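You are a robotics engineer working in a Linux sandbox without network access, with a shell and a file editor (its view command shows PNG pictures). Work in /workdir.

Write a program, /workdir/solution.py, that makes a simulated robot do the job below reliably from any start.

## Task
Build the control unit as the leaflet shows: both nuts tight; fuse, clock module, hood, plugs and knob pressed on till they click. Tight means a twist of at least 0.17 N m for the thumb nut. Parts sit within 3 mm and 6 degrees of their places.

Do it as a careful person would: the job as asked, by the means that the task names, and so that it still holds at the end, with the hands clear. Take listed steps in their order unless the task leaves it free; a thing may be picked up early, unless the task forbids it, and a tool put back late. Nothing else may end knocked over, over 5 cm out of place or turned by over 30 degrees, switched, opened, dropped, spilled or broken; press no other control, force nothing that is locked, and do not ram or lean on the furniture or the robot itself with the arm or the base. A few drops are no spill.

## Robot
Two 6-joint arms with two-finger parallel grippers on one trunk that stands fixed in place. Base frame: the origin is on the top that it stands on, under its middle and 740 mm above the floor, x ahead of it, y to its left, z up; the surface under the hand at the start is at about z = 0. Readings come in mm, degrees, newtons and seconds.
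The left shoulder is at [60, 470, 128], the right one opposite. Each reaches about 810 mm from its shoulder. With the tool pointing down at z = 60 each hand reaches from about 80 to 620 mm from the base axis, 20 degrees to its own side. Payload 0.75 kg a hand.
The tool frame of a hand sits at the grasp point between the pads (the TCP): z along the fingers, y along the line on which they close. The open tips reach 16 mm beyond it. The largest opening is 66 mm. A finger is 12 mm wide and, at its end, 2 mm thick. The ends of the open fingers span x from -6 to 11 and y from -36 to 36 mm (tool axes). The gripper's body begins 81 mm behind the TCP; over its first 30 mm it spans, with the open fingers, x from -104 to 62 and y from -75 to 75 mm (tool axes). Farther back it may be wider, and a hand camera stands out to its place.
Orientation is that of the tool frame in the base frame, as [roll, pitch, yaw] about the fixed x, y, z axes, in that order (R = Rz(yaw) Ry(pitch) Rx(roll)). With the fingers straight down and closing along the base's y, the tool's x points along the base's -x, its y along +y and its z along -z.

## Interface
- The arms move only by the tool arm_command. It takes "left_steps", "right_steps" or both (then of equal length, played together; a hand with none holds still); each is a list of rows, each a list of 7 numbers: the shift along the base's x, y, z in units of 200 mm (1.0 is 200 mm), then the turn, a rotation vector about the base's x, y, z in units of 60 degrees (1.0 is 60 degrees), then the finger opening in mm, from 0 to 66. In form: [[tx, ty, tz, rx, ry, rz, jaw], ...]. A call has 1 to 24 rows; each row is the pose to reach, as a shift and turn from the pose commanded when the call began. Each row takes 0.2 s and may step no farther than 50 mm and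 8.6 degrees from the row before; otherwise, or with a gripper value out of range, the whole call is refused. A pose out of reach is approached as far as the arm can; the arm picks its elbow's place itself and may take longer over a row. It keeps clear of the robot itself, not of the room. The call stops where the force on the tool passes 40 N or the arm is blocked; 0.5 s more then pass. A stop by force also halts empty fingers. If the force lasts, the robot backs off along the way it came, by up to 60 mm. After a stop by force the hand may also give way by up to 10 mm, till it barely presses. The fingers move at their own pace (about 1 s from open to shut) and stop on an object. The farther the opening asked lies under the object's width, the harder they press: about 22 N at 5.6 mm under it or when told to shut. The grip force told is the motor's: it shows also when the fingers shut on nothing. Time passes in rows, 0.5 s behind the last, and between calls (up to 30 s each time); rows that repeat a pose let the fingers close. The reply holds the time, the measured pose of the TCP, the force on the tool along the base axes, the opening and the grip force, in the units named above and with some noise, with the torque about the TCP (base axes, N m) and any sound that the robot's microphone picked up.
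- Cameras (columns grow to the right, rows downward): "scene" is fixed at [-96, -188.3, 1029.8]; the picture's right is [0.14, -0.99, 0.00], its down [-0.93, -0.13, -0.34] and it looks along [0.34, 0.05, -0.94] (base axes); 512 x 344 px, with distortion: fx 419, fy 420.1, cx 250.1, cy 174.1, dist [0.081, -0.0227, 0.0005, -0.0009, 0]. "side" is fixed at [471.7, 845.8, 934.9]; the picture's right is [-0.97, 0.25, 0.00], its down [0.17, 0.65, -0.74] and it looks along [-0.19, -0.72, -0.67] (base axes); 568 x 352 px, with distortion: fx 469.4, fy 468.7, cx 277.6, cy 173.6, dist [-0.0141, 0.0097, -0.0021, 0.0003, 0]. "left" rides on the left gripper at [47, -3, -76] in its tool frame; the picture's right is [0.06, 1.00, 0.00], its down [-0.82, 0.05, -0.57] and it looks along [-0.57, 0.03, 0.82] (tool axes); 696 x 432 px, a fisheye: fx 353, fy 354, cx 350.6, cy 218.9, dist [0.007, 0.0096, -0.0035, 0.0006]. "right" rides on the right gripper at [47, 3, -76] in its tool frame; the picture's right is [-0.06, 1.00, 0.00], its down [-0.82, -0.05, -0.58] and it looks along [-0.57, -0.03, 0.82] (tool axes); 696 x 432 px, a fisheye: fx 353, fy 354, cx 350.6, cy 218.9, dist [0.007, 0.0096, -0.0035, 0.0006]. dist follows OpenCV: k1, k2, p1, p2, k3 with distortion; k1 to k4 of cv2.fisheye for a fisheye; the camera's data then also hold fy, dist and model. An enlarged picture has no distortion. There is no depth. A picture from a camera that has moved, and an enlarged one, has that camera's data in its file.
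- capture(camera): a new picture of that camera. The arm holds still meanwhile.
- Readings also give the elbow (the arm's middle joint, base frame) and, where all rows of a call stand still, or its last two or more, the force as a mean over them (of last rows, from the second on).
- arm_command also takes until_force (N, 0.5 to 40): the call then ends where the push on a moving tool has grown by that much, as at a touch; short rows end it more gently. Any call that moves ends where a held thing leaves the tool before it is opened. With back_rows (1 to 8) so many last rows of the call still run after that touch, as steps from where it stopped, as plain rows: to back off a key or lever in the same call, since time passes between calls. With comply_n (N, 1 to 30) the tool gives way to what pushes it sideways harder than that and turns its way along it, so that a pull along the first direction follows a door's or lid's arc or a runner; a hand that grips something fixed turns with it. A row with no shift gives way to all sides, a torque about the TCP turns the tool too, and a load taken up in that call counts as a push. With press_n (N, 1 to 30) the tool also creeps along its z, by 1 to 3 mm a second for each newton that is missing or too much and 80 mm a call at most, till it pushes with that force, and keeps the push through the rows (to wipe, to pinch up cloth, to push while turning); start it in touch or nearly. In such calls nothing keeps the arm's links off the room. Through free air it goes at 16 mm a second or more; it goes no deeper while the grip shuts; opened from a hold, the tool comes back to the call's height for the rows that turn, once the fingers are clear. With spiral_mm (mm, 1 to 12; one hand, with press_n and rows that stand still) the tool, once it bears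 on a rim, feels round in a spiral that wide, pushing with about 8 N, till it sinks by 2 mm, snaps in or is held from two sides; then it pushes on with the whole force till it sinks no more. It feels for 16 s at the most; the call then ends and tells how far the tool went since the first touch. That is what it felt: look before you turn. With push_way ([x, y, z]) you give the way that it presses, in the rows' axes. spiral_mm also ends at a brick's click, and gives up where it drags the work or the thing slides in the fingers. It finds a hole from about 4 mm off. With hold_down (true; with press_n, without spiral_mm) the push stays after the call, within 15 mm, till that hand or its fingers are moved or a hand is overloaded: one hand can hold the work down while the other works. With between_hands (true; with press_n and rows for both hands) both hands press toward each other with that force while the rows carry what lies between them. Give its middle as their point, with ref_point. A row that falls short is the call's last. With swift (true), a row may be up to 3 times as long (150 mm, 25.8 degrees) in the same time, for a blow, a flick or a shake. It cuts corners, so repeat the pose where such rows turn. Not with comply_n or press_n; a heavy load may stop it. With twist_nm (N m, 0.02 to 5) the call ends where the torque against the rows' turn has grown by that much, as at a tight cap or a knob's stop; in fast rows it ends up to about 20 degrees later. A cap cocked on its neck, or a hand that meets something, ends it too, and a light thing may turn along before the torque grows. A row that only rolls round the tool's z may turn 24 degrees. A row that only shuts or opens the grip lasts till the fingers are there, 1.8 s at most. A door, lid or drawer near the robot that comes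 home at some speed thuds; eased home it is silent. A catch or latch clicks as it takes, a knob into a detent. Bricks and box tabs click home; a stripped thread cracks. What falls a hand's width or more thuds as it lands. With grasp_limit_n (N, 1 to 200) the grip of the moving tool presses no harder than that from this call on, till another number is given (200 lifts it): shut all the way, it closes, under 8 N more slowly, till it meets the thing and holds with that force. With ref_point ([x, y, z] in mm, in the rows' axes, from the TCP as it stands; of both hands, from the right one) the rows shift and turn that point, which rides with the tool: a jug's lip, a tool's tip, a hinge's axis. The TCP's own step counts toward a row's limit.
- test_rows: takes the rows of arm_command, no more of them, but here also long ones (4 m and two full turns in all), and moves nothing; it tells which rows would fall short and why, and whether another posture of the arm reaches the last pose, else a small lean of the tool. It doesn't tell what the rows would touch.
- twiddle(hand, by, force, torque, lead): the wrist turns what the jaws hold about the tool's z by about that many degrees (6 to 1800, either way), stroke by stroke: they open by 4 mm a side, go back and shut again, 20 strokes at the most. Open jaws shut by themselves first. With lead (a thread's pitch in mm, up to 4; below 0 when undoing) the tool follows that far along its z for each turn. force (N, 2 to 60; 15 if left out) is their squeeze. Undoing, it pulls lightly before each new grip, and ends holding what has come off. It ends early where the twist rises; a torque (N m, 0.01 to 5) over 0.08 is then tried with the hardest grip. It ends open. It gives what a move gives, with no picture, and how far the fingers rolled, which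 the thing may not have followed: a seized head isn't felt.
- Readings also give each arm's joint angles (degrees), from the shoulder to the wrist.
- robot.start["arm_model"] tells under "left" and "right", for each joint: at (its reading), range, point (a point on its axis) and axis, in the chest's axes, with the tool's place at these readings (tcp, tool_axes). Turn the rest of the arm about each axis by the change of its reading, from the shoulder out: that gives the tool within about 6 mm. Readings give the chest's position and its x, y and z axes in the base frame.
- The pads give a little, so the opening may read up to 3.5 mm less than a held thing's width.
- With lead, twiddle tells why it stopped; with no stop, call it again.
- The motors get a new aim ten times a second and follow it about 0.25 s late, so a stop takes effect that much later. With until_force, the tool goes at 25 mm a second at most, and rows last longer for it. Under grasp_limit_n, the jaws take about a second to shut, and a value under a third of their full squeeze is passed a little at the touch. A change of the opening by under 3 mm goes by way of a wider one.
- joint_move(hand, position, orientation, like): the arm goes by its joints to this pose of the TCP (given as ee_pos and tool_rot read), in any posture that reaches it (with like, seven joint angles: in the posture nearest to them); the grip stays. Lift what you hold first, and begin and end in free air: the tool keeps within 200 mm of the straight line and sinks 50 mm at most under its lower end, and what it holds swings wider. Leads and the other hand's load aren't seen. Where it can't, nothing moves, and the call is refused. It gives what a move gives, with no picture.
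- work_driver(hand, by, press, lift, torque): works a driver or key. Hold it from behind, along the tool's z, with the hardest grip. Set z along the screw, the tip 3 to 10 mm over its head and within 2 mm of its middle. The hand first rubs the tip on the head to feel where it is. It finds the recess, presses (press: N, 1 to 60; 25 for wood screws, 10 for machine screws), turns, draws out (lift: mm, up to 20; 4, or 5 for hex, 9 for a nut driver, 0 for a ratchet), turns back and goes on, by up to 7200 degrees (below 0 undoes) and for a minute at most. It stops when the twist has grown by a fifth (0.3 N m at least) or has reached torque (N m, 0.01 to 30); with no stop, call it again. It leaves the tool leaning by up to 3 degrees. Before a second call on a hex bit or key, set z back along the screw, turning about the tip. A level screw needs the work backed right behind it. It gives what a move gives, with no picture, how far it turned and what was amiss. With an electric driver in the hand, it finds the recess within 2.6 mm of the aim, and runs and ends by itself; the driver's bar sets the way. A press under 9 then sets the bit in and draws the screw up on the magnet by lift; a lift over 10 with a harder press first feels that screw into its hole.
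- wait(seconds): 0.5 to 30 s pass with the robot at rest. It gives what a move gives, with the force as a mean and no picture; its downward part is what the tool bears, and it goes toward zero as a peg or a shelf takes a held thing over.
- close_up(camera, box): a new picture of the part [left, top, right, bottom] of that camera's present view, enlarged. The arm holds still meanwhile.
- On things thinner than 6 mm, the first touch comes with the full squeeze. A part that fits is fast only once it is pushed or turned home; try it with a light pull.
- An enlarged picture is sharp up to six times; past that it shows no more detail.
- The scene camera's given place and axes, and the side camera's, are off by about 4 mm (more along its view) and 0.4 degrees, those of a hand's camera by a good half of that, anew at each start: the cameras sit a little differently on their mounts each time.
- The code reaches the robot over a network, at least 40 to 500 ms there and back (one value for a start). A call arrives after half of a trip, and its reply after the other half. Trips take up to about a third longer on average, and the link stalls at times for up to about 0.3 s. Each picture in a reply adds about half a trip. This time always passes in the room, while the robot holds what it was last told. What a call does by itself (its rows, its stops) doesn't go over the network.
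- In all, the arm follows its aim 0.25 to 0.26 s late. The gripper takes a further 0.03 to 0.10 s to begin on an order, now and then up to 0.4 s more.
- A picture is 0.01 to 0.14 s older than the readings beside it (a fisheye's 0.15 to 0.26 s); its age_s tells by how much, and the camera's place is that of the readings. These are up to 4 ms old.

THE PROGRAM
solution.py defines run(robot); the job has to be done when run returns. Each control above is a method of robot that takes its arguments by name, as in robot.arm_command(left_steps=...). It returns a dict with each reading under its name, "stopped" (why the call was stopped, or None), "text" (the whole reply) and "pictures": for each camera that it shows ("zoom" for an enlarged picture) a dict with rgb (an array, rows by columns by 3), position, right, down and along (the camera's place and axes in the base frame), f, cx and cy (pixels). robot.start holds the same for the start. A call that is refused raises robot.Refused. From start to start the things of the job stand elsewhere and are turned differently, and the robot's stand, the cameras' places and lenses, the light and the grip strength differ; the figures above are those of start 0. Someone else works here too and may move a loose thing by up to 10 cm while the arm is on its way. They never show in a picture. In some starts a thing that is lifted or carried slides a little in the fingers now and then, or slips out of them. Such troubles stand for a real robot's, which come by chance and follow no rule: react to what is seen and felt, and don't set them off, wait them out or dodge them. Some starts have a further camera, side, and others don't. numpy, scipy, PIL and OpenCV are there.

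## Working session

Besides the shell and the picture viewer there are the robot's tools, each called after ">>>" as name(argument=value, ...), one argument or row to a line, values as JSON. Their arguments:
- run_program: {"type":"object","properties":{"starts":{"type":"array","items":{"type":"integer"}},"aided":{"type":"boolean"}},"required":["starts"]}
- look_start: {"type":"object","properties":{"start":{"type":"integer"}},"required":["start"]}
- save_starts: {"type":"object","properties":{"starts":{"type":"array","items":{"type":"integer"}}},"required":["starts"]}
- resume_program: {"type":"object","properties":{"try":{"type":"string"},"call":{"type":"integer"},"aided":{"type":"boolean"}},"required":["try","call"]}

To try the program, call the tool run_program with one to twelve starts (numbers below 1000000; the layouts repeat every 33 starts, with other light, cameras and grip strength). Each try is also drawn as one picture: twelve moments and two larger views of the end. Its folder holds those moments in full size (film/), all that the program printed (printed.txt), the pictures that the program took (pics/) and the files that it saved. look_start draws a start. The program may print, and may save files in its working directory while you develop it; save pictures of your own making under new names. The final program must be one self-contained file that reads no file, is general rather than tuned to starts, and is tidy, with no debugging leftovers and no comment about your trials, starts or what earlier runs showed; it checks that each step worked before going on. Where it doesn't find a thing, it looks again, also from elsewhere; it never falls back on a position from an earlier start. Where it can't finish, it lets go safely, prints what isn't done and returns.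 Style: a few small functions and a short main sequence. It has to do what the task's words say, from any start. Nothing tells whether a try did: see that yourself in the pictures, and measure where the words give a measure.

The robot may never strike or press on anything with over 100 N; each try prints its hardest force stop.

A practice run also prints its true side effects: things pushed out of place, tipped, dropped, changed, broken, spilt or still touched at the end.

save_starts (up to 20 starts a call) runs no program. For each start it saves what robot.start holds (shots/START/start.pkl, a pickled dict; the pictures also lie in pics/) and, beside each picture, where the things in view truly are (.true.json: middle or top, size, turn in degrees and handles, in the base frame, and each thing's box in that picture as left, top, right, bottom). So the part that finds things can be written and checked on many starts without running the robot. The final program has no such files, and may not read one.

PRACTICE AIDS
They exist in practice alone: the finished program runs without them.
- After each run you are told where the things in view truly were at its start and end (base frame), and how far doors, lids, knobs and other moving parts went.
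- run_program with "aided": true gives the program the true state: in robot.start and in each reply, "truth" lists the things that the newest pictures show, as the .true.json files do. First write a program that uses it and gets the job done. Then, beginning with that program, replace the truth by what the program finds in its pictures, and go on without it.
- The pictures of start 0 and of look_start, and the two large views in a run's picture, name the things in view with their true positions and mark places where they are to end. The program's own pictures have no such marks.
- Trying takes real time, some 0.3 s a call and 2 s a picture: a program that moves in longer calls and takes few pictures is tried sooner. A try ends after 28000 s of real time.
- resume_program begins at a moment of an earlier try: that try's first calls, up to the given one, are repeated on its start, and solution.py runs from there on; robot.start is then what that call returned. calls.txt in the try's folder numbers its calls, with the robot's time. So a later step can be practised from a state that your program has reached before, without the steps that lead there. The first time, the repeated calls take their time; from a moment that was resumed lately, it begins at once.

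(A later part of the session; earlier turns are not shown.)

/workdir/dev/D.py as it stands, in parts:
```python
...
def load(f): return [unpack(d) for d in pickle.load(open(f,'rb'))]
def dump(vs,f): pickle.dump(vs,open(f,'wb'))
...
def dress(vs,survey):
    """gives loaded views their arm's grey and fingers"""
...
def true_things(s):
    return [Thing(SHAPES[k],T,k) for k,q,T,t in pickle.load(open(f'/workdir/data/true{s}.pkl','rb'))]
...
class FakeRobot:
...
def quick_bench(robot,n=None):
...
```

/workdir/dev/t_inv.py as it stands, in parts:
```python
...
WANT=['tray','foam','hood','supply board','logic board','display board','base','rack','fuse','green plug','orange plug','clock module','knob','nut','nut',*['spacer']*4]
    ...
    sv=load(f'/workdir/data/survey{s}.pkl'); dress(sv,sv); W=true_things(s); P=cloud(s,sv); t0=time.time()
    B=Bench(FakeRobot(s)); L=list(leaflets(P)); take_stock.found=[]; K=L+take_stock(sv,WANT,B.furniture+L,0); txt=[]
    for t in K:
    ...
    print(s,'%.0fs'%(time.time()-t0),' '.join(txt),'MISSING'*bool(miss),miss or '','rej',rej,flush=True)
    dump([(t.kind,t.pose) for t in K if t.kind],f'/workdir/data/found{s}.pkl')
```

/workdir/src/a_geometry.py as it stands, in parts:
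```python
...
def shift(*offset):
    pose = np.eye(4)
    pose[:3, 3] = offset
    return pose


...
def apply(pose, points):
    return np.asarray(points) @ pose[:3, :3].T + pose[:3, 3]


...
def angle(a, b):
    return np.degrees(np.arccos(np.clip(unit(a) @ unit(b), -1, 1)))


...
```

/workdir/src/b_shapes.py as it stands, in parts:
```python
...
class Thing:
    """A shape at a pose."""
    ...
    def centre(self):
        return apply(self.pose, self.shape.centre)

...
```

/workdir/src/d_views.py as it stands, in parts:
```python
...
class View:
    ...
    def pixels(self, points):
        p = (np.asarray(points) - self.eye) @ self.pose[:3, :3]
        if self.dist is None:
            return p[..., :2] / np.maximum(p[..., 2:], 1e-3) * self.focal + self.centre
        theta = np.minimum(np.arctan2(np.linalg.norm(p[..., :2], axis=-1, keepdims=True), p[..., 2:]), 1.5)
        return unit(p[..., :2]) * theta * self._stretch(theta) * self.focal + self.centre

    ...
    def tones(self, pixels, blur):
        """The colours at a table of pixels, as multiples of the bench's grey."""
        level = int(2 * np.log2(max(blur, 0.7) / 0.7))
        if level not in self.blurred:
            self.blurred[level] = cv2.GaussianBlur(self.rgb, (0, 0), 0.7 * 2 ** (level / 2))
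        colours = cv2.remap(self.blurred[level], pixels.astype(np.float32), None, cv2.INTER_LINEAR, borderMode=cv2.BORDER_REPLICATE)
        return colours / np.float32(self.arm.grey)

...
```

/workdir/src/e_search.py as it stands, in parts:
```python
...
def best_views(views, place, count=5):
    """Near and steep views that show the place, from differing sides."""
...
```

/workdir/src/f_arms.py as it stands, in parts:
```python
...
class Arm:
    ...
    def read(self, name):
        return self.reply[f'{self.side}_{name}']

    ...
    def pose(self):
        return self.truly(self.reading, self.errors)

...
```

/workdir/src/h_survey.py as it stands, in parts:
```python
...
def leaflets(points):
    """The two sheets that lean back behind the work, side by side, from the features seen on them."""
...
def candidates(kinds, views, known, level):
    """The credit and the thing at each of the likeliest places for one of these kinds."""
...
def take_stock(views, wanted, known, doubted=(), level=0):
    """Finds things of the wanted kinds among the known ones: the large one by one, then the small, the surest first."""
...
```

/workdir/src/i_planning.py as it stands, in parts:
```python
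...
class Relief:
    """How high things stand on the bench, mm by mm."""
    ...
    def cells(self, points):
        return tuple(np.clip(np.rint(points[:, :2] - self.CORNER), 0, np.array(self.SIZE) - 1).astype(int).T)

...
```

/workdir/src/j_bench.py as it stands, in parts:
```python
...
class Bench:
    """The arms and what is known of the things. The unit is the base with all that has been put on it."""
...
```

```bash
cd /workdir && cat src/k_handling.py src/l_nuts.py src/m_main.py dev/S.py dev/D.py
```

```text
# ---------------------------------------------------------------- picking up and setting down

def pick(bench, thing, grasp):
    """Takes a loose part, after a last look at it from just above."""
    arm, cover = grasp.arm, bench.things(thing)
    bench.go(arm, raised(thing.pose @ grasp.pose, 35), grasp.opening)
    views = [arm.close_up(thing.corners, 1.5)]
    fitted, = fit([thing], views, 4, cover, (3, 3, 0.1, 0.3, 0.3, 0.01 if thing.kind in ROUND else 3))
    log('hover', gap(thing.pose, fitted.pose), outline(fitted, views, cover), 'tilt', angle(-(thing.pose @ grasp.pose)[:3, 2], Z), grasp.pose[:3, 3], pic=(views[0], [fitted]))  #DBG
    if outline(fitted, views, cover) < 0.52:
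        bench.doubted.append(thing)
        raise Trouble(f'the {thing.kind} is not where it was')
    tool = fitted.pose @ grasp.pose
    arm.slide(raised(tool, 20), speed=80)
    arm.creep(tool, 2)
    arm.bear(tool[2, 3] + 0.3, 5, 3)
    arm.ease()
    arm.grip(0)
    log('shut', gap(tool, arm.pose), arm.read('opening'), grasp.width)  #DBG
    if abs(arm.read('opening') - grasp.width + 1) > 3:
        raise Trouble(f'the fingers missed the {thing.kind}')
    arm.held = thing.at(shift(*(inverse(arm.pose) @ tool)[:3, 3] * [1, 0, 1]) @ inverse(grasp.pose))
    arm.origin = fitted.pose
    bench.loose.remove(thing)
    arm.slide(raised(arm.pose, 20), speed=50)


def look_in_hand(arm, points=()):
    """Sees how the held part sits in the fingers, in a picture that also takes in the points."""
    view = arm.close_up(np.vstack([apply(arm.pose, arm.held.corners), *points]), 1.4)
    expected, found = view.cover.pop(), []
    for pitch, slid in itertools.product((0, -12, 12, -24, 24), (0, 5)):
        start = expected.at(view.tool @ shift(*PAD + Z * slid) @ turn(Y * pitch) @ shift(*-PAD) @ arm.held.pose)
        thing, = fit([start], [view], 4 if start.shape.small else 8, spread=(2, 0.7, 1.5, 2, 6, 2), axes=view.tool)
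        found.append((outline(thing, [view]) * (0.9 if found else 1), thing))
        if found[0][0] > 0.6:
            break
    score, thing = max(found, key=lambda pair: pair[0])
    log('in hand', gap(inverse(view.tool) @ expected.pose @ shift(*expected.shape.centre), inverse(view.tool) @ thing.pose @ shift(*thing.shape.centre)), *[q for q, _ in found], arm.read('opening'), pic=(view, [thing]))  #DBG
    if score < 0.4 or arm.read('opening') < 2:
        raise Trouble(f'the {thing.kind} is not in the fingers as it was')
    arm.held = thing.at(inverse(view.tool) @ thing.pose)
    view.cover.append(thing)
    return view


def let_go(arm):
    """Opens the fingers a little and rises."""
    arm.ease()
    arm.held = None
    arm.grip(arm.read('opening') + 8)
    arm.slide(raised(arm.pose, 25), speed=60)


def set_down(bench, arm, pose):
    thing, tool = arm.held.at(pose), pose @ inverse(arm.held.pose)
    bench.go(arm, raised(tool, 25))
    arm.creep(raised(tool, 5), 2)
    arm.bear(tool[2, 3] - 1.5, 4.5, 4)
    log('down', gap(tool, arm.pose))  #DBG
    let_go(arm)
    bench.loose.append(thing)
    return thing


def fetch(bench, kind, place):
    """Picks up such a part, setting it down and grasping it anew till it is held so that it can be mounted.

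    Gives the arm, and the place turned as the part will sit there.
    """
    parts = [thing for thing in bench.loose if thing.kind == kind]
    if not parts:
        raise Trouble(f'no {kind} is to be seen')
    thing, goal = parts[bench.failures // 2 % len(parts)], bench.base.pose @ place
    for _ in range(5):
        thing = bench.examine(thing, goal)
        move = bench.plan(thing, goal)
        if not move:
            raise Trouble(f'there is no way to grasp the {kind}')
        grasp, pose, final = move
        pick(bench, thing, grasp)
        if final:
            return grasp.arm, inverse(bench.base.pose) @ pose
        thing = set_down(bench, grasp.arm, pose)
    raise Trouble(f'the {kind} could not be turned upright')


def free_hand(bench):
    """Lays what the working hand holds on a free spot, or else back where it was."""
    arm = bench.busy
    if arm and arm.held and arm.read('opening') > 2:
        lift(arm)
        thing, width = arm.held.at(arm.pose @ arm.held.pose), arm.read('opening')
        layings = bench.layings(thing, [Grasp(arm, inverse(arm.held.pose), width, width, 0)], bench.relief())
        set_down(bench, arm, next(layings, (None, arm.origin))[1])
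    elif arm and (arm.held or arm.jaw == 0):
        let_go(arm)


# ---------------------------------------------------------------- mounting

CLICKING = ('fuse', 'clock module', 'hood', 'green plug', 'orange plug', 'knob')


def guide_for(bench, kind):
    """That piece of the unit which guides such a part, and what may hide it."""
    if bench.top.kind == 'hood':
        display = [thing for thing in bench.unit if 'board' in thing.kind][-1]
        return Thing(SHAPES['terminals'], display.pose), bench.unit[bench.unit.index(bench.top) + 1:]
    guide = bench.top if kind in CLICKING and kind != 'hood' else bench.base
    return guide, [thing for thing in bench.unit if thing is not guide]


def line_up(bench, arm, place, entry):
    """Brings the held part over its place and measures both; gives the tool's pose with the part at home."""
    tool, small = bench.base.pose @ place @ inverse(arm.held.pose), arm.held.shape.small
    corners, whole = apply(tool, arm.held.corners), np.vstack([thing.corners for thing in bench.unit])
    height = entry + 22 if small else max(entry + 22, whole[:, 2].max() - corners[:, 2].min() + 12)
    aside = tool[:3, 1] * [1, 1, 0] * (40 if small else 45 + 1.2 * arm.held.shape.size[2])
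    beside = [perch(arm, shift(*way * aside) @ perch(arm, raised(tool, height))) for way in (1, -1)]
    bench.go(arm, handiest(arm, np.array(beside), arm.angles(tool)))
    views = [arm.close_up(whole)]
    arm.slide(perch(arm, raised(tool, height)))
    if arm.pose[2, 3] > tool[2, 3] + height + 8:
        arm.slide(raised(tool, height), speed=100)
    views.append(look_in_hand(arm, [corners]))
    bench.track(views)
    guide, cover = guide_for(bench, arm.held.kind)
    fitted, = fit([guide], views, 1.5, cover, (0.5, 0.5, 0.1, 0.1, 0.1, 0.3))
    log('guide', gap(guide.pose, fitted.pose), outline(fitted, views, cover))  #DBG
    return fitted.pose @ inverse(guide.pose) @ bench.base.pose @ place @ inverse(arm.held.pose)


def close_in(arm, tool):
    """Creeps down to the pose, starting anew till the tool ends right on it."""
    for attempt in range(5):
        if attempt or angle(arm.pose[:3, 2], tool[:3, 2]) > 1.5:
            height = max(arm.pose[2, 3] - tool[2, 3], 18)
            arm.take_bearings()
            arm.slide(raised(tool, height + 14), speed=80)
            arm.slide(raised(tool, height), speed=80)
        miss = arm.creep(tool, 4)
        log(' close in', miss, gap(tool, arm.pose))  #DBG
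        if miss < 0.7 + 0.1 * attempt:
            return


def thread_on(bench, arm, place, entry):
    """Gets the held part into its guide, trying anew where it meets the rim; gives the tool's height at home."""
    kind, clicks = arm.held.kind, arm.clicks
    for attempt in range(6):
        aside = shift(*turn(Z * 90 * attempt)[:3, 0] * 0.8 * (attempt > 1))
        tool = line_up(bench, arm, place, entry)
        home = tool @ arm.held.pose
        close_in(arm, aside @ raised(tool, entry + 2))
        arm.bear(tool[2, 3] + entry - 4.5, 13 if kind in CLICKING else 7, 6.5)
        if arm.clicks > clicks:
            return tool[2, 3]
        look_in_hand(arm)
        ends = np.outer([-0.35, 0.35], X * arm.held.shape.size)
        depths = entry - (apply(arm.pose @ arm.held.pose, ends) - apply(home, ends))[:, 2]
        log('probe', gap(home, arm.pose @ arm.held.pose), depths, arm.read('contact_force'))  #DBG
        if depths.min() > 1.7:
            return (home @ inverse(arm.held.pose))[2, 3]
        arm.ease()
        arm.slide(raised(arm.pose, 20), speed=50)
    raise Trouble(f'the {kind} does not go in')


def mount(bench, kind, place, entry):
    """Fetches such a part, lowers it to its place, presses it there if it is one that clicks, and lets go."""
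    arm, place = fetch(bench, kind, place)
    clicks = arm.clicks
    height = thread_on(bench, arm, place, entry)
    if kind in CLICKING:
        if arm.clicks == clicks:
            arm.bear(height - 6, 22)
        arm.bear(height - 6, 14, 3)
    else:
        arm.bear(height + 0.5, 7, 14)
    log('home', arm.pose[2, 3] - height, arm.read('contact_force'))  #DBG
    if 'board' in kind and arm.pose[2, 3] > height + 8:
        raise Trouble(f'the {kind} jams')
    let_go(arm)


def press(bench, point):
    """Presses on a point with the shut fingertips till something clicks."""
    arm, relief = bench.arms_for(point)[0], bench.relief()
    poses = [tool_pose(point, heading) @ shift(-PAD[0], 0, -15.5) for heading in range(0, 360, 15)]
    poses = [pose for pose in poses if relief.clears(apply(raised(pose, 9), hand_points(0, 0)), 1)] or poses
    tool = handiest(arm, np.array(poses), arm.wanted)
    bench.go(arm, raised(tool, 22), 0)
    close_in(arm, raised(tool, 3))
    arm.bear(tool[2, 3] - 14, 24)
    arm.ease()
    arm.slide(raised(arm.pose, 20), speed=50)


def inspect(bench, kind, place, entry):
    """Looks at a place on the unit; gives how high above it such a part stands there, or None if none does."""
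    part = Thing(SHAPES[kind], bench.base.pose @ place, kind)
    arm = bench.busy or bench.arms_for(part.centre)[0]
    views = bench.look(arm, apply(part.pose, part.shape.centre + (part.shape.corners - part.shape.centre) * (3 if part.shape.small else 1)), jaw=66)
    bench.track(views, part)
    home = bench.base.pose @ place
    starts = [part.at(raised(home, height)) for height in ([0, entry / 2, entry] if entry < 15 else [0])]
    found = [fit(fit([start], views, 4, bench.unit), views, 2, bench.unit)[0] for start in starts]
    seen_part = max(found, key=lambda thing: agreement(thing, views, bench.unit))
    miss = gap(home, seen_part.pose)
    log('placed', miss, outline(seen_part, views, bench.unit), agreement(seen_part, views, bench.unit), pic=(views[0], [seen_part, *bench.unit]))  #DBG
    askew = max(angle(seen_part.pose[:3, 2], home[:3, 2]), abs(miss[5]) * (kind not in ROUND))
    aside = np.linalg.norm((seen_part.centre - part.at(home).centre)[:2])
    borne_out = outline(seen_part, views, bench.unit) > 0.4 and agreement(seen_part, views, bench.unit) > 0.18
    if borne_out and aside < 2.7 and askew < (9 if part.shape.small else 4):
        return miss[2]


# ---------------------------------------------------------------- tightening a nut

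TIGHT = 0.3  # N m; well above what is asked, for the reading holds some friction
NUT_OPENING = 33


def stroke_at(bench, arm, pose):
    """The upright tool round a nut at this pose, rolled right back, and how far it has room to roll from there."""
    tool, relief = shift(*pose[:2, 3], pose[2, 3] + 21) @ DOWN, bench.relief()
    rolls = np.arange(-165, 166, 15)
    poses = tool @ turn(np.outer(rolls - arm.angles(tool)[5], Z))
    free = [relief.clears(apply(pose, hand_points(NUT_OPENING, 24)), 2) for pose in poses]
    first, last = max(((i, j) for i, j in itertools.combinations(range(len(rolls)), 2) if all(free[i:j + 1])),
                      key=lambda pair: pair[1] - pair[0], default=(0, 6))
    return poses[first], rolls[last] - rolls[first]


def turn_nut(arm, stroke, nearly_home):
    """One stroke; tells whether the nut is tight. Near its seat the hand presses down, lest the base turn along."""
    height, start = arm.pose[2, 3], arm.wanted[5]
    if not nearly_home:
        arm.shove(-3 * Z)
        arm.roll(stroke, 20, twist_nm=0.1)
        log(' rolled', arm.wanted[5] - start, arm.pose[2, 3] - height, arm.read('contact_force'), '%.3f' % arm.twist)  #DBG
        return False
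    arm.bear(height - 3, 14, 3)
    log(' pressed', arm.pose[2, 3] - height, arm.read('contact_force'), '%.3f' % arm.twist)  #DBG
    seated = arm.roll(stroke - 15, 5, twist_nm=0.08)
    log(' crept', arm.wanted[5] - start, arm.pose[2, 3] - height, arm.read('contact_force'), '%.3f' % arm.twist)  #DBG
    if seated:
        arm.bear(height - 3.5, 14, 3)
        for _ in range(6):
            arm.roll(3, 1.5)
            log('  tighten', arm.wanted[5] - start, arm.pose[2, 3] - height, arm.read('contact_force'), '%.3f' % arm.twist)  #DBG
            if arm.twist > TIGHT:
                return True
    return False


def screw_down(bench, place, height):
    """Runs a nut down its post from that height and tightens it, finding it anew before each stroke."""
    arm = bench.arms_for((bench.base.pose @ place)[:3, 3])[0]
    nut = Thing(SHAPES['nut'], raised(bench.base.pose @ place, height), 'nut')
    bench.go(arm, raised(stroke_at(bench, arm, nut.pose)[0], 22), NUT_OPENING)
    views = [arm.close_up(bench.top.corners)]
    for _ in range(18):
        bench.track(views, nut)
        nut, = fit([nut.at(raised(bench.base.pose @ place, height))], views, 3, bench.unit, (0.5, 0.5, 2, 1, 1, 0.01))
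        if outline(nut, views, bench.unit) < 0.45:
            raise Trouble('the nut is not on its post')
        height = gap(bench.base.pose @ place, nut.pose)[2]
        tool, stroke = stroke_at(bench, arm, nut.pose)
        log('nut', stroke, gap(bench.base.pose @ place, nut.pose), outline(nut, views, bench.unit), truth(arm), pic=(views[-1], [nut]))  #DBG
        arm.slide(raised(tool, 17), speed=60)
        arm.creep(tool, 3)
        arm.bear(tool[2, 3], 6, 3)
        arm.grip(0)
        log(' grip', gap(tool, arm.pose), arm.read('opening'), arm.read('contact_force'), '%.3f' % arm.twist)  #DBG
        tight = turn_nut(arm, stroke, height < stroke / 330)
        arm.ease()
        arm.grip(NUT_OPENING)
        arm.slide(raised(arm.pose, 30), speed=80)
        if tight:
            return
        views = []
        for share in (0.5, 1):
            arm.roll(share * (arm.angles(tool)[5] - arm.wanted[5]), 23)
            views.append(arm.close_up(apply(nut.pose, nut.shape.corners * 2.5)))
    raise Trouble('the nut does not get tight')


# ---------------------------------------------------------------- the job

# The leaflet's steps: the part, its place in the axes of the base, and how high above that it enters its guide.
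STEPS = [
    ('supply board', (0, 0, 15), 57), ('fuse', (8, 3, 17.4), 7),
    *[('spacer', (*post, 16.6), 55.4) for post in POSTS], ('logic board', (0, 0, 38.6), 33.4), ('clock module', (4, 3, 41.4), 6.8),
    *[('spacer', (*post, 40.2), 31.8) for post in POSTS], ('display board', (0, 0, 62.2), 9.8),
    *[('nut', (*post, 63.8), 8.2) for post in POSTS], ('hood', (0, 0, 6.6), 5),
    ('green plug', (-15, 14, 71.8), 10.3), ('orange plug', (19, 14, 71.8), 10.3), ('knob', (19, -11, 84.2), 10),
]
ATTEMPTS = 6


def install(bench, steps, clicks):
    """Does the first of the steps, or what is left to do of it, and sees that the part sits at its place."""
    kind, place, entry = steps[0][0], shift(*steps[0][1]), steps[0][2]
    height = inspect(bench, kind, place, entry) if bench.failures else None
    if height is None:
        if bench.failures and sum(thing.kind == kind for thing in bench.loose) < sum(step[0] == kind for step in steps):
            bench.loose += bench.strays(kind)
        mount(bench, kind, place, entry)
        height = inspect(bench, kind, place, entry)
    if height is not None and kind == 'nut':
        screw_down(bench, place, height)
        height = inspect(bench, kind, place, entry)
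    if height is not None and kind in CLICKING and bench.clicks == clicks:
        press(bench, apply(raised(bench.base.pose @ place, height), [0, 2.5 * (kind == 'hood'), SHAPES[kind].corners[:, 2].max()]))
        height = inspect(bench, kind, place, entry)
    if height is None or height > (0.5 if kind == 'nut' else 3.2 if kind not in CLICKING else 5 if bench.clicks > clicks else 1.5):
        raise Trouble(f'the {kind} is not home')
    bench.unit.append(Thing(SHAPES[kind], bench.base.pose @ place, kind))


def work_on(bench, steps, robot):
    """Tries the first of the steps till it is done, with a new look at the whole bench after each failure."""
    clicks = bench.clicks
    for bench.failures in range(ATTEMPTS):
        try:
            if bench.failures or not bench.loose:
                free_hand(bench)
                bench.survey([step[0] for step in steps], shift(*steps[0][1]))
            install(bench, steps, clicks)
            return True
        except (Trouble, robot.Refused) as trouble:
            print(f'{steps[0][0]}: {trouble}')
            log('TROUBLE', f'{steps[0][0]}: {trouble}')  #DBG
            if bench.failures >= DEV_LIMIT: return False  #DBG
    return False


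def run(robot):
    bench, steps = Bench(robot), list(STEPS)
    bench, steps = dev_start(bench, steps)  #DBG
    while steps and work_on(bench, steps, robot):
        steps.pop(0)
        checkpoint(bench, len(STEPS) - len(steps))  #DBG
        if len(STEPS) - len(steps) >= DEV_UNTIL: break  #DBG
    try:
        free_hand(bench)
        bench.make_way()
    except (Trouble, robot.Refused) as trouble:
        print(trouble)
    print('Not done: ' + ', '.join(step[0] for step in steps) if steps else 'The control unit is built.')
"""loads all source pieces into one namespace"""
import glob,os
os.environ.setdefault('OPENBLAS_NUM_THREADS','1')
for _f in sorted(glob.glob('/workdir/src/[a-z]_*.py')):
    exec(compile(open(_f).read(),_f,'exec'),globals())
np.set_printoptions(precision=2,suppress=True,linewidth=200)
cv2.setNumThreads(1)
_pics=[0]
def log(*a,pic=None):
    import D
    if pic is not None:
        _pics[0]+=1; D.save_ov(pic[0],pic[1],'p%03d_%s'%(_pics[0],str(a[0]).replace(' ','_'))); a=a+('[p%d]'%_pics[0],)
    with open('log.txt','a') as f: print(*[('%.2f'%x if isinstance(x,(float,np.floating)) else x.round(1) if isinstance(x,np.ndarray) else x) for x in a],file=f)
def jlog(a):
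    import pickle
    if hasattr(a,'dbg') and 'runs' in os.getcwd():
        with open('jlog.pkl','ab') as f: pickle.dump((a.side,a.reply['clock'],a.shoulder,*a.dbg,a.wanted,a.ways,joints(a.shoulder,a.reading),a.read('contact_force')),f)

def heard(reply):
    for l in reply['text'].split('\n'):
        if l.strip() and not l.startswith(('left_','right_','chest','clock','stops so far')) and 'joints allow' not in l and ('pics/' not in l) and 'taken' not in l and 'times; it has' not in l: log('   **',l)
def dump_views(views):
    import D
    D.dump([D.pack(v) for v in views],'survey%d.pkl'%len(glob.glob('survey*.pkl')))
DEV_LIMIT,DEV_UNTIL,DEV_RESUME=9,99,None
def checkpoint(B,tag):
    import D; D.checkpoint(B,tag)
def dev_start(B,steps):
    import D
    if DEV_RESUME:
        B=D.restore(B.arms[0].robot.robot,DEV_RESUME); steps=steps[len(B.unit)-1:]
    return B,steps

_truth=[[]]
_heard=heard
def heard(reply):
    _heard(reply)
    if reply.get('truth'): _truth[0]=reply['truth']
def truth(arm): return ' '.join('%s:%s' % (t['name'][-4:],t['yaw'])+(':%s'%t['centre'][2] if 'nut' in t['name'] else '') for t in _truth[0] if isinstance(t,dict) and t['name'] in ('thumb nut','control unit base'))
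"""dev helpers"""
import pickle,json,glob,time
from S import *
def pack(v,**kw):
    d={k:x for k,x in v.__dict__.items() if k in('pose','focal','centre','dist','reading','jaw','mask')}
    d['png']=cv2.imencode('.png',v.rgb)[1]; d['side']=v.arm.side if hasattr(v,'arm') else None; d.update(kw); return d
def unpack(d):
    v=View.__new__(View); v.__dict__.update(d); v.rgb=cv2.imdecode(d['png'],1); v.blurred={}; return v
def load(f): return [unpack(d) for d in pickle.load(open(f,'rb'))]
def dump(vs,f): pickle.dump(vs,open(f,'wb'))
def truth_of(start):
    th={}
    for f in sorted(glob.glob(f'/workdir/shots/{start%33}/pics/*.true.json')):
        for t in json.load(open(f))['things']: th[(t['name'],tuple(t['centre']))]=t
    return list(th.values())
import os
def start_no(): return int(os.getcwd().split('start')[-1].split('_')[0])
def quick_arms(robot):
    arms=[Arm(robot,s) for s in ('left','right')]
    for a,e in zip(arms,pickle.load(open(f'/workdir/data/errors{start_no()}.pkl','rb'))): a.errors=e
    sv=load(f'/workdir/data/survey{start_no()}.pkl'); dress(sv,sv)
    for a in arms: a.grey=[v.arm.grey for v in sv if v.side==a.side][0]
    return arms

class FakeArm: pass
def dress(vs,survey):
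    """gives loaded views their arm's grey and fingers"""
    G=np.stack(np.meshgrid(np.arange(450,50,-8.),np.arange(300,-500,-8.),[0],indexing='ij'),-1).reshape(-1,3)
    arms={}
    for side in ('left','right'):
        a=arms[side]=FakeArm(); a.side=side; px=[]
        for v in survey:
            if v.side!=side: continue
            uv=v.pixels(G[v.shows(G)&(unit(v.pose[:3,3]-G)[...,2]>0.62)]).astype(int); uv=uv[v.mask[uv[:,1],uv[:,0]]>0]; px.append(v.rgb[uv[:,1],uv[:,0]])
        a.grey=np.median(np.vstack(px),axis=0)
    for v in vs:
        v.arm=arms[v.side]; s=1 if v.side=='right' else -1
        M=shift(47,2.8*s,-75.8); M[:3,:3]=Rotation.from_matrix(np.array([[-.06*s,1,0],[-.82,-.05*s,-.575],[-.57,-.035*s,.82]]).T).as_matrix()
        v.cover=[Thing(Solid(hand(v.jaw+5,v.jaw-5).blocks[4:]),v.pose@inverse(M))]
    return vs
def kind_of(t):
    n=t['name']
    if 'plug' in n: return 'green plug' if t['size'][0]>22 else 'orange plug'
    return {'control unit base':'base','control unit hood':'hood','thumb nut':'nut','control knob':'knob','blade fuse':'fuse'}.get(n,n)
def overlay(v,items,gain=1.0):
    im=(np.clip(v.rgb/v.arm.grey*0.5*gain,0,1)**0.75*255).astype(np.uint8)[...,::-1].copy()
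    for t in items:
        sp,P=seen(t,t.shape.edges,v,items,5000)
        for p in v.pixels(P): cv2.circle(im,(int(p[0]*16),int(p[1]*16)),16,(255,0,255),-1,cv2.LINE_AA,4)
    return im
def true_things(s):
    return [Thing(SHAPES[k],T,k) for k,q,T,t in pickle.load(open(f'/workdir/data/true{s}.pkl','rb'))]
def save_ov(v,items,name): cv2.imwrite(name+'.jpg',overlay(v,items))
class FakeRobot:
    def __init__(s,n): s.start=pickle.load(open(f'/workdir/shots/{n}/start.pkl','rb'))
def quick_bench(robot,n=None):
    n=start_no() if n is None else n
    B=Bench(robot); sv=load(f'/workdir/data/survey{n}.pkl'); dress(sv,sv)
    for a,e in zip(B.arms,pickle.load(open(f'/workdir/data/errors{n}.pkl','rb'))):
        a.errors=e; a.grey=[v.arm.grey for v in sv if v.side==a.side][0]
    W=true_things(n); B.unit=[t for t in W if t.kind=='base']; B.loose=[t for t in W if t.kind!='base']; B.loose=[settled(t,Relief([Thing(SHAPES[k],T,k) for k,T in pickle.load(open(f'/workdir/data/found{n}.pkl','rb')) if k in FURNITURE])) for t in B.loose]; B.views=sv
    F=[Thing(SHAPES[k],T,k) for k,T in pickle.load(open(f'/workdir/data/found{n}.pkl','rb'))]
    B.furniture=[t for t in F if t.kind in FURNITURE]; B.fixed+=leaflets(pickle.load(open(f'/workdir/data/cloud{n}.pkl','rb')))
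    return B

class Counted:
    """counts the calls, for checkpoints"""
    def __init__(s,robot,n=0): s.robot,s.n,s.start,s.Refused=robot,n,robot.start,robot.Refused
    def __getattr__(s,name):
        def f(**kw): s.n+=1; return getattr(s.robot,name)(**kw)
        return f
def checkpoint(B,tag):
    r=B.arms[0].robot; strip=lambda ts:[(t.kind or t.shape,t.pose) for t in ts]
    d=dict(n=r.n,arms=[{k:(v if k!='held' or v is None else strip([v])[0]) for k,v in a.__dict__.items() if k!='robot'} for a in B.arms],busy=B.busy and B.busy.side,**{k:strip(getattr(B,k)) for k in('fixed','furniture','loose','unit')})
    for a in d['arms']: a['reply']={k:v for k,v in a['reply'].items() if k!='pictures'}
    dump(d,'ck_%s.pkl'%tag); log('checkpoint',tag,'call',r.n,'clock',max(a.reply['clock'] for a in B.arms))
def restore(robot,f):
    d=pickle.load(open(f,'rb')); r=Counted(robot,d['n']) if robot else None; B=Bench.__new__(Bench); B.arms=[]
    th=lambda k,T:Thing(SHAPES[k],T,k) if isinstance(k,str) else Thing(k,T)
    for x in d['arms']:
        a=Arm.__new__(Arm); a.__dict__.update(x); a.robot=r; a.held=a.held and th(*a.held); B.arms.append(a)
    for k in('fixed','furniture','loose','unit'): setattr(B,k,[th(*x) for x in d[k]])
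    B.random,B.failures=np.random.default_rng(0),0; B.doubted=[]; B.busy={a.side:a for a in B.arms}.get(d['busy']); return B
```

```bash
cd /workdir && python3 - <<'E'
s=open('dev/t_inv.py').read()
s=s.replace("B=Bench(FakeRobot(s)); L=list(leaflets(P)); take_stock.found=[]; K=L+take_stock(sv,WANT,B.furniture+L,0); txt=[]",
"""B=Bench(FakeRobot(s)); L=list(leaflets(P)); take_stock.found=[]; F=take_stock(sv,['tray','foam'],B.fixed+L)
    F+=[Thing(SHAPES['jig'], shift(285, t.pose[1, 3], 0)) for t in F if t.kind == 'foam']
    U=take_stock(sv,['base'],B.fixed+L+F)
    K=L+F+U+take_stock(sv,[k for k in WANT if k not in('tray','foam','base')],B.fixed+L+F+U); txt=[]""")
s=s.replace("    dump([(t.kind,t.pose) for t in K if t.kind],f'/workdir/data/found{s}.pkl')","")
open('dev/t_inv.py','w').write(s)
E
mkdir -p /tmp/w; cd /tmp/w; (python3 /workdir/dev/t_inv.py 0 1 2 3 4 5 6 > inv_a.txt 2>&1 &) ; timeout 570 python3 /workdir/dev/t_inv.py 7 9 10 11 14 16 > inv_b.txt 2>&1; cat inv_a.txt inv_b.txt
```

```text
0 105s tray?0.43 foam?0.46 base0.30 hood0.67 supp0.50 logi0.61 disp0.50 rack?0.56 spac0.62 fuse0.61 cloc0.60 gree0.56 nut0.55 spac0.55 spac0.54 nut0.51[OFF 123mm 89deg] spac0.49 oran0.40 knob0.39   rej (np.float64(0.35), 'spacer')
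1 112s tray?0.38 foam?0.51 base0.44 hood0.62 supp0.62 logi0.59 disp0.39 rack?0.61 cloc0.71 fuse0.63 gree0.60 spac0.59 spac0.58 oran0.56 spac0.54 spac0.53 nut0.53 knob0.42[OFF 243mm 81deg] nut0.40   rej (np.float64(0.59), 'rack')
2 96s tray?0.41 foam?0.48 base0.34 hood0.69 supp0.55 logi0.57 disp0.29 rack?0.55 spac0.59 spac0.53 fuse0.52 gree0.52 spac0.51 nut0.51 spac0.51 nut0.50[OFF 173mm 88deg] cloc0.47 oran0.44 knob0.44   rej (np.float64(0.48), 'knob')
3 119s tray?0.39 foam?0.50 base0.30 hood0.46 supp0.49 logi0.52 disp0.39 rack?0.53 spac0.65 spac0.58 spac0.57 nut0.57 gree0.56 spac0.51 knob0.47 nut0.47 fuse0.45 oran0.43 cloc0.36   rej (np.float64(0.44), 'nut')
4 104s tray?0.51 foam?0.51 base0.24 hood0.66 supp0.53 logi0.52 disp0.42 rack?0.56 spac0.65 spac0.65 spac0.64 spac0.63 fuse0.60 nut0.58 nut0.57 oran0.55 gree0.54 cloc0.37 knob0.36[OFF 1mm 14deg]   rej (np.float64(0.43), 'rack')
7 103s tray?0.43 foam?0.51 base0.33 hood0.57 supp0.58 logi0.50 disp0.45 rack?0.48 spac0.66 gree0.51 spac0.48[OFF 4mm 6deg] spac0.47 spac0.47 nut0.47[OFF 145mm 74deg] nut0.46 cloc0.42 knob0.41 oran0.39 fuse0.39[OFF 3mm 2deg]   rej (np.float64(0.33), 'spacer')
9 113s tray?0.50 foam?0.46 base0.30 hood0.60 supp0.59 logi0.57 disp0.54 rack?0.57 spac0.62 cloc0.60 spac0.59 fuse0.58 oran0.55 spac0.55 spac0.51 nut0.49 gree0.42 knob0.38[OFF 189mm 73deg] nut0.36   rej (np.float64(0.35), 'spacer')
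10 93s tray?0.33 foam?0.44 base0.29 hood0.53 supp0.51 logi0.36 disp0.26 rack?0.50 cloc0.59 nut0.55 spac0.52 fuse0.51 oran0.50 spac0.49 spac0.49 nut0.47[OFF 167mm 89deg] spac0.47 gree0.47 knob0.33   rej (np.float64(0.47), 'knob')
11 112s tray?0.50 foam?0.56 base0.30 hood0.57 supp0.60 logi0.61 disp0.50 rack?0.56 fuse0.62 oran0.59 spac0.57 spac0.57 nut0.56 spac0.53 gree0.53 nut0.52 spac0.52 cloc0.50 knob0.44   rej (np.float64(0.38), 'spacer')
14 107s tray?0.41 foam?0.46 base0.32 hood0.62 supp0.53 logi0.56 disp0.51 rack?0.47 spac0.62 spac0.61 fuse0.58 nut0.55 oran0.55 spac0.54 cloc0.53 spac0.51 nut0.50[OFF 96mm 89deg] gree0.50 knob0.42   rej (np.float64(0.41), 'knob')
```

```bash
cd /workdir; cat dev/lg.sh
```

```text
#!/bin/bash
# lg.sh run start [exclude-regex] [width]
sed 's/  */ /g; s/\[ /[/g; s/ \]/]/g; s/-0\. /0 /g; s/\. / /g' /workdir/runs/$1_start$2/log.txt | grep -v "joints allow\|stops so far\|test_rows\|${3:-creep}" | cut -c1-${4:-160}
```

```bash
cd /tmp/w; sleep 60; cat inv_a.txt | tail -2; cat > t_fp.py <<'E'
import sys; sys.path[:0]=['/workdir/dev']
from D import *
import S
s=int(sys.argv[1])
sv=load(f'/workdir/data/survey{s}.pkl'); dress(sv,sv)
F=[Thing(SHAPES[k],T,k) for k,T in pickle.load(open(f'/workdir/data/found{s}.pkl','rb'))]
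tray=[t for t in F if t.kind=='tray'][0]
vs=best_views(sv,tray.centre,3)
ims=[]
for v in vs:
    g=np.stack(np.meshgrid(np.arange(-130,130,0.5),np.arange(-85,85,0.5),[14.]),-1)[:,:,0]
    t=v.tones(v.pixels(apply(tray.pose,g)),0.5)
    ims.append((np.clip(t*0.5,0,1)**0.75*255).astype(np.uint8)[...,::-1])
cv2.imwrite(f'/tmp/w/tr{s}.png',np.hstack(ims))
E
for s in 0 1 2 7; do python3 t_fp.py $s; done; python3 -c "
import cv2,numpy as np
cv2.imwrite('/workdir/pics/m1.png',np.vstack([cv2.imread(f'/tmp/w/tr{s}.png') for s in (0,1,2,7)]))"
```

```text
4 104s tray?0.51 foam?0.51 base0.24 hood0.66 supp0.53 logi0.52 disp0.42 rack?0.56 spac0.65 spac0.65 spac0.64 spac0.63 fuse0.60 nut0.58 nut0.57 oran0.55 gree0.54 cloc0.37 knob0.36[OFF 1mm 14deg]   rej (np.float64(0.43), 'rack')
5 94s tray?0.47 foam?0.46 base0.28 hood0.45 supp0.54 logi0.47 disp0.41 rack?0.48 cloc0.64 nut0.59 spac0.55 spac0.55 gree0.53 nut0.52 spac0.50 spac0.49 oran0.48 fuse0.41 knob0.36   rej (np.float64(0.41), 'nut')
```

View /workdir/pics/m1.png

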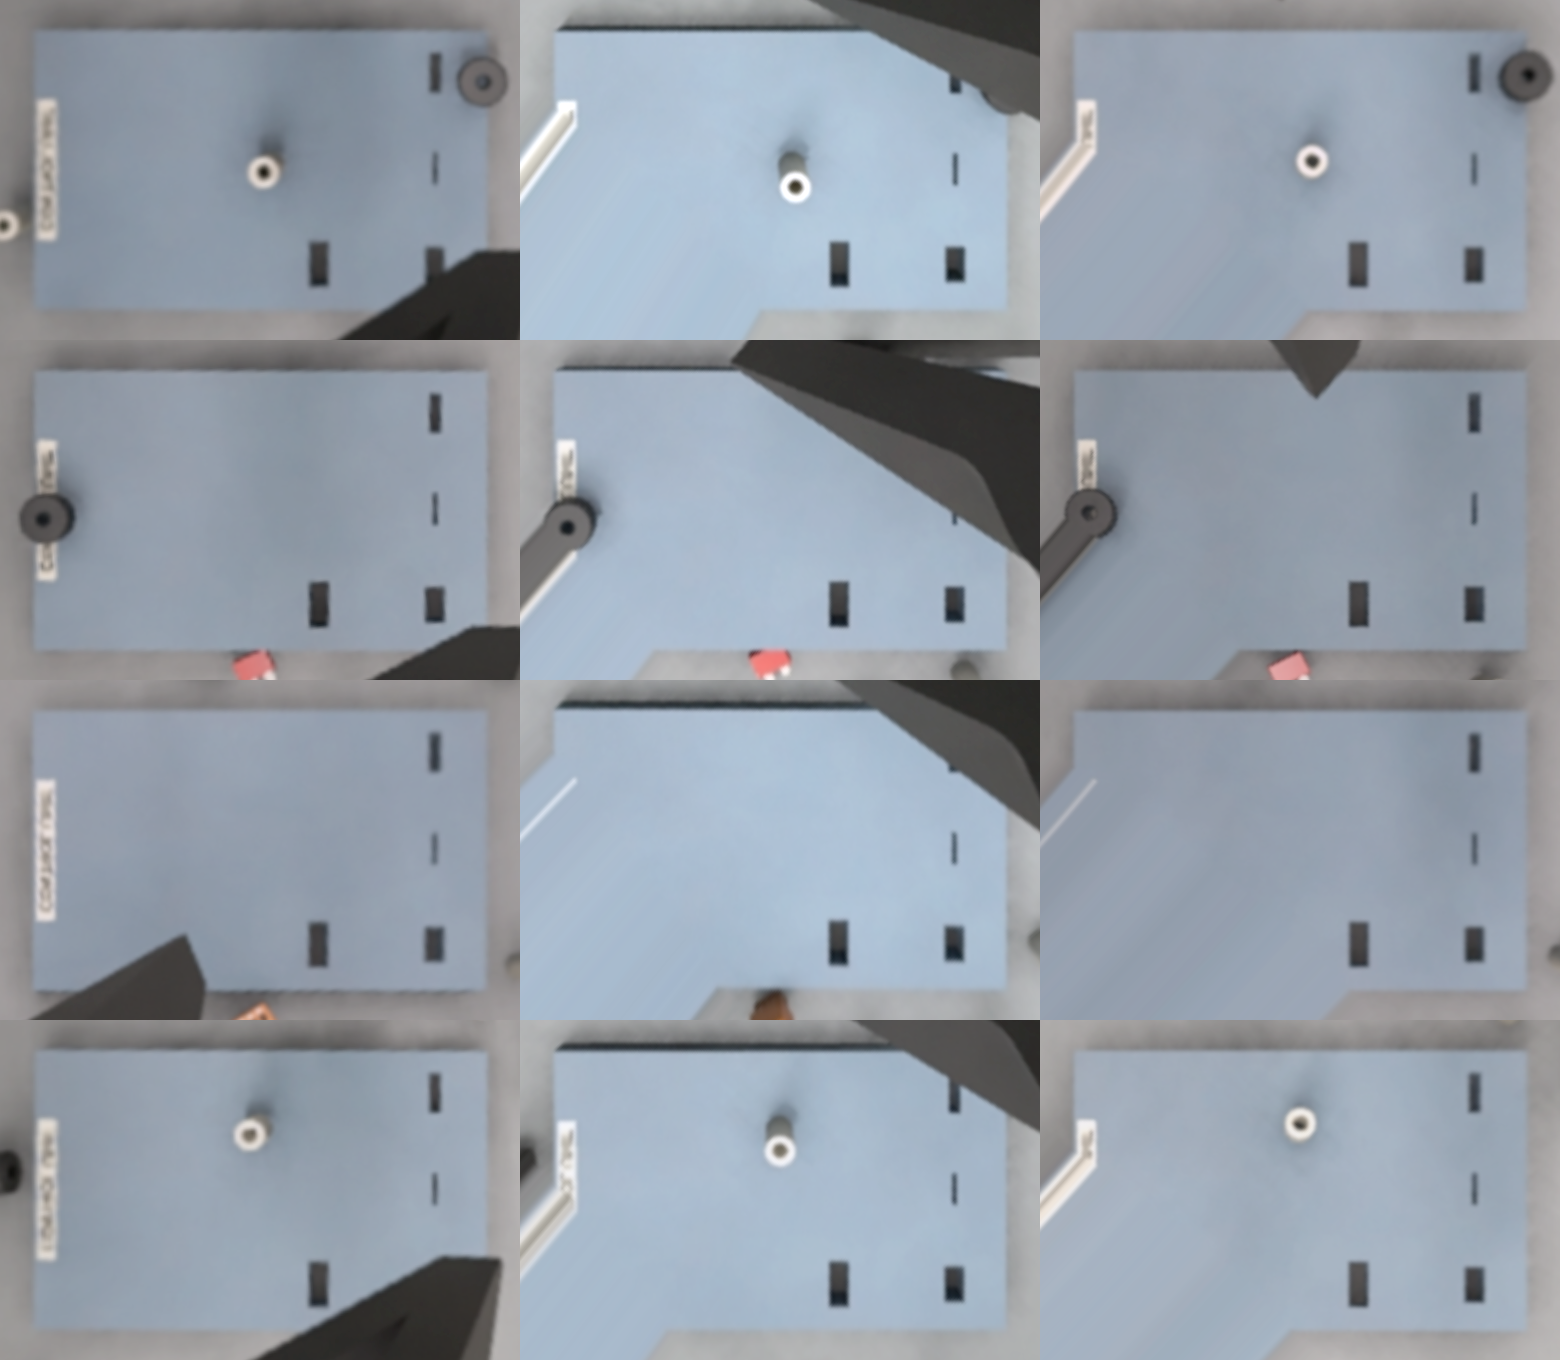

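```bash
cd /tmp/w; cat > t_fp2.py <<'E'
import sys; sys.path[:0]=['/workdir/dev']
from D import *
import S
for s in map(int,sys.argv[1:]):
    sv=load(f'/workdir/data/survey{s}.pkl'); dress(sv,sv); W=true_things(s)
    B=quick_bench(FakeRobot(s),s)
    F=B.furniture+[Thing(SHAPES['jig'], shift(285, t.pose[1, 3], 0)) for t in B.furniture if t.kind == 'foam']
    known=B.fixed+F+B.unit+[t for t in B.loose if not t.shape.small]
    tray=[t for t in F if t.kind=='tray'][0]; rel=Relief(known)
    for sc,t in sorted(candidates(['nut','knob'],sv,known,0),key=lambda p:-p[0])[:8]:
        w=min(W,key=lambda w:np.linalg.norm(w.centre-t.centre)); d=np.linalg.norm(w.centre-t.centre)
        pts=apply(t.pose,t.shape.edges.points); cl=(pts[:,2]-rel.heights[rel.cells(pts)]).min()
        print(s,t.kind,'%.2f'%sc,t.centre.round(0),'tray',tray.own(t.centre).round(0),'tilt %.0f'%angle(t.pose[:3,2],Z),'clear %.1f'%cl,w.kind if d<8 else '---',flush=True)
E
python3 t_fp2.py 0 1 2 > a.txt & python3 t_fp2.py 7 9 14 > b.txt; wait; cat a.txt b.txt
```

```text
0 nut 0.55 [ 390. -128.    6.] tray [  60. -245.    7.] tilt 0 clear -0.4 nut
0 nut 0.51 [345. 162.   9.] tray [27. 47.  7.] tilt 90 clear -18.8 ---
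0 nut 0.49 [431.  74.  21.] tray [109. -44.  21.] tilt 0 clear -0.1 nut
0 knob 0.39 [ 213. -126.    8.] tray [-117. -236.    9.] tilt 0 clear -0.2 knob
0 knob 0.33 [430.  75.  22.] tray [109. -44.  22.] tilt 180 clear -0.6 nut
0 knob 0.31 [ 390. -128.    8.] tray [  60. -245.    9.] tilt 171 clear -1.2 nut
0 knob 0.23 [ 244. -320.    6.] tray [ -93. -431.    8.] tilt 80 clear -16.5 ---
0 knob 0.23 [ 435. -320.    8.] tray [  97. -439.   10.] tilt 78 clear -14.8 ---
1 nut 0.53 [ 234. -102.    6.] tray [ -87. -190.    6.] tilt 0 clear -0.2 nut
1 knob 0.42 [409. 134.   6.] tray [86. 47.  6.] tilt 77 clear -20.0 ---
1 nut 0.40 [220.  91.  21.] tray [-103.    3.   21.] tilt 0 clear -0.1 nut
1 knob 0.40 [ 457. -104.    8.] tray [ 136. -191.    8.] tilt 0 clear -0.2 knob
1 nut 0.39 [412. 134.   5.] tray [88. 47.  5.] tilt 71 clear -21.1 ---
1 knob 0.39 [ 457. -104.    8.] tray [ 136. -191.    8.] tilt 0 clear -0.2 knob
1 knob 0.37 [ 234. -101.    8.] tray [ -87. -189.    7.] tilt 180 clear -0.1 nut
1 nut 0.32 [351. 134.  12.] tray [28. 47. 12.] tilt 90 clear -14.5 ---
2 nut 0.51 [453.  31.   7.] tray [ 131. -108.    7.] tilt 10 clear -0.3 nut
2 nut 0.50 [350. 185.   7.] tray [27. 47.  6.] tilt 90 clear -19.8 ---
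2 knob 0.48 [350. 185.   8.] tray [27. 47.  7.] tilt 80 clear -19.2 ---
2 nut 0.46 [372.  14.   6.] tray [  49. -125.    6.] tilt 0 clear -0.1 nut
2 knob 0.44 [242.  19.   8.] tray [ -81. -119.    7.] tilt 0 clear 0.2 knob
2 knob 0.29 [453.  31.   7.] tray [ 131. -107.    8.] tilt 180 clear -0.6 nut
2 knob 0.25 [ 412. -312.    6.] tray [  89. -450.    6.] tilt 90 clear -22.2 ---
2 knob 0.25 [371.  14.  10.] tray [  48. -124.   10.] tilt 170 clear 0.5 nut
7 nut 0.47 [342. 187.   8.] tray [28. 47. 10.] tilt 78 clear -16.5 ---
7 nut 0.46 [486. 199.   6.] tray [172.  60.   9.] tilt 0 clear -0.8 nut
7 nut 0.44 [ 237. -202.   11.] tray [ -77. -342.   13.] tilt 57 clear -0.3 nut
7 knob 0.41 [178. 132.  10.] tray [-135.   -7.   11.] tilt 90 clear -0.6 knob
7 nut 0.31 [179. 133.   6.] tray [-135.   -7.    7.] tilt 0 clear -0.3 knob
7 knob 0.31 [486. 199.   7.] tray [172.  60.  11.] tilt 180 clear -0.9 nut
7 knob 0.25 [ 237. -203.   13.] tray [ -77. -343.   15.] tilt 126 clear -2.2 nut
7 knob 0.25 [ 188. -327.    2.] tray [-126. -467.    4.] tilt 80 clear -18.2 ---
9 nut 0.49 [395.  -8.   7.] tray [  74. -145.    6.] tilt 0 clear 0.0 nut
9 knob 0.38 [348. 183.   7.] tray [27. 46.  6.] tilt 79 clear -20.4 ---
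9 nut 0.36 [364. 227.   7.] tray [43. 90.  5.] tilt 0 clear 0.2 nut
9 knob 0.35 [173. 115.   8.] tray [-148.  -23.    7.] tilt 0 clear -0.1 knob
9 knob 0.30 [395.  -9.   7.] tray [  75. -145.    7.] tilt 180 clear -0.6 nut
9 knob 0.26 [366. 226.  10.] tray [44. 89.  8.] tilt 170 clear -0.2 nut
9 nut 0.21 [ 242. -351.   10.] tray [ -77. -488.   11.] tilt 90 clear -8.2 ---
9 nut 0.19 [ 124. -296.   20.] tray [-195. -434.   21.] tilt 90 clear -6.2 ---
14 nut 0.55 [  75. -169.    7.] tray [-254. -304.    8.] tilt 0 clear -0.1 nut
14 nut 0.50 [356. 182.   8.] tray [27. 47.  6.] tilt 90 clear -19.8 ---
14 knob 0.42 [ 175. -146.    8.] tray [-154. -281.   10.] tilt 0 clear 0.2 knob
14 knob 0.41 [357. 182.   8.] tray [28. 47.  6.] tilt 77 clear -20.1 ---
14 nut 0.33 [340.  88.  21.] tray [ 11. -47.  20.] tilt 0 clear -0.2 nut
14 knob 0.33 [  74. -169.    7.] tray [-254. -303.    9.] tilt 180 clear -0.7 nut
14 knob 0.20 [341.  89.  22.] tray [ 12. -46.  22.] tilt 180 clear -0.6 nut
14 nut 0.20 [ 370. -465.   11.] tray [  41. -600.   16.] tilt 90 clear -0.6 ---
```

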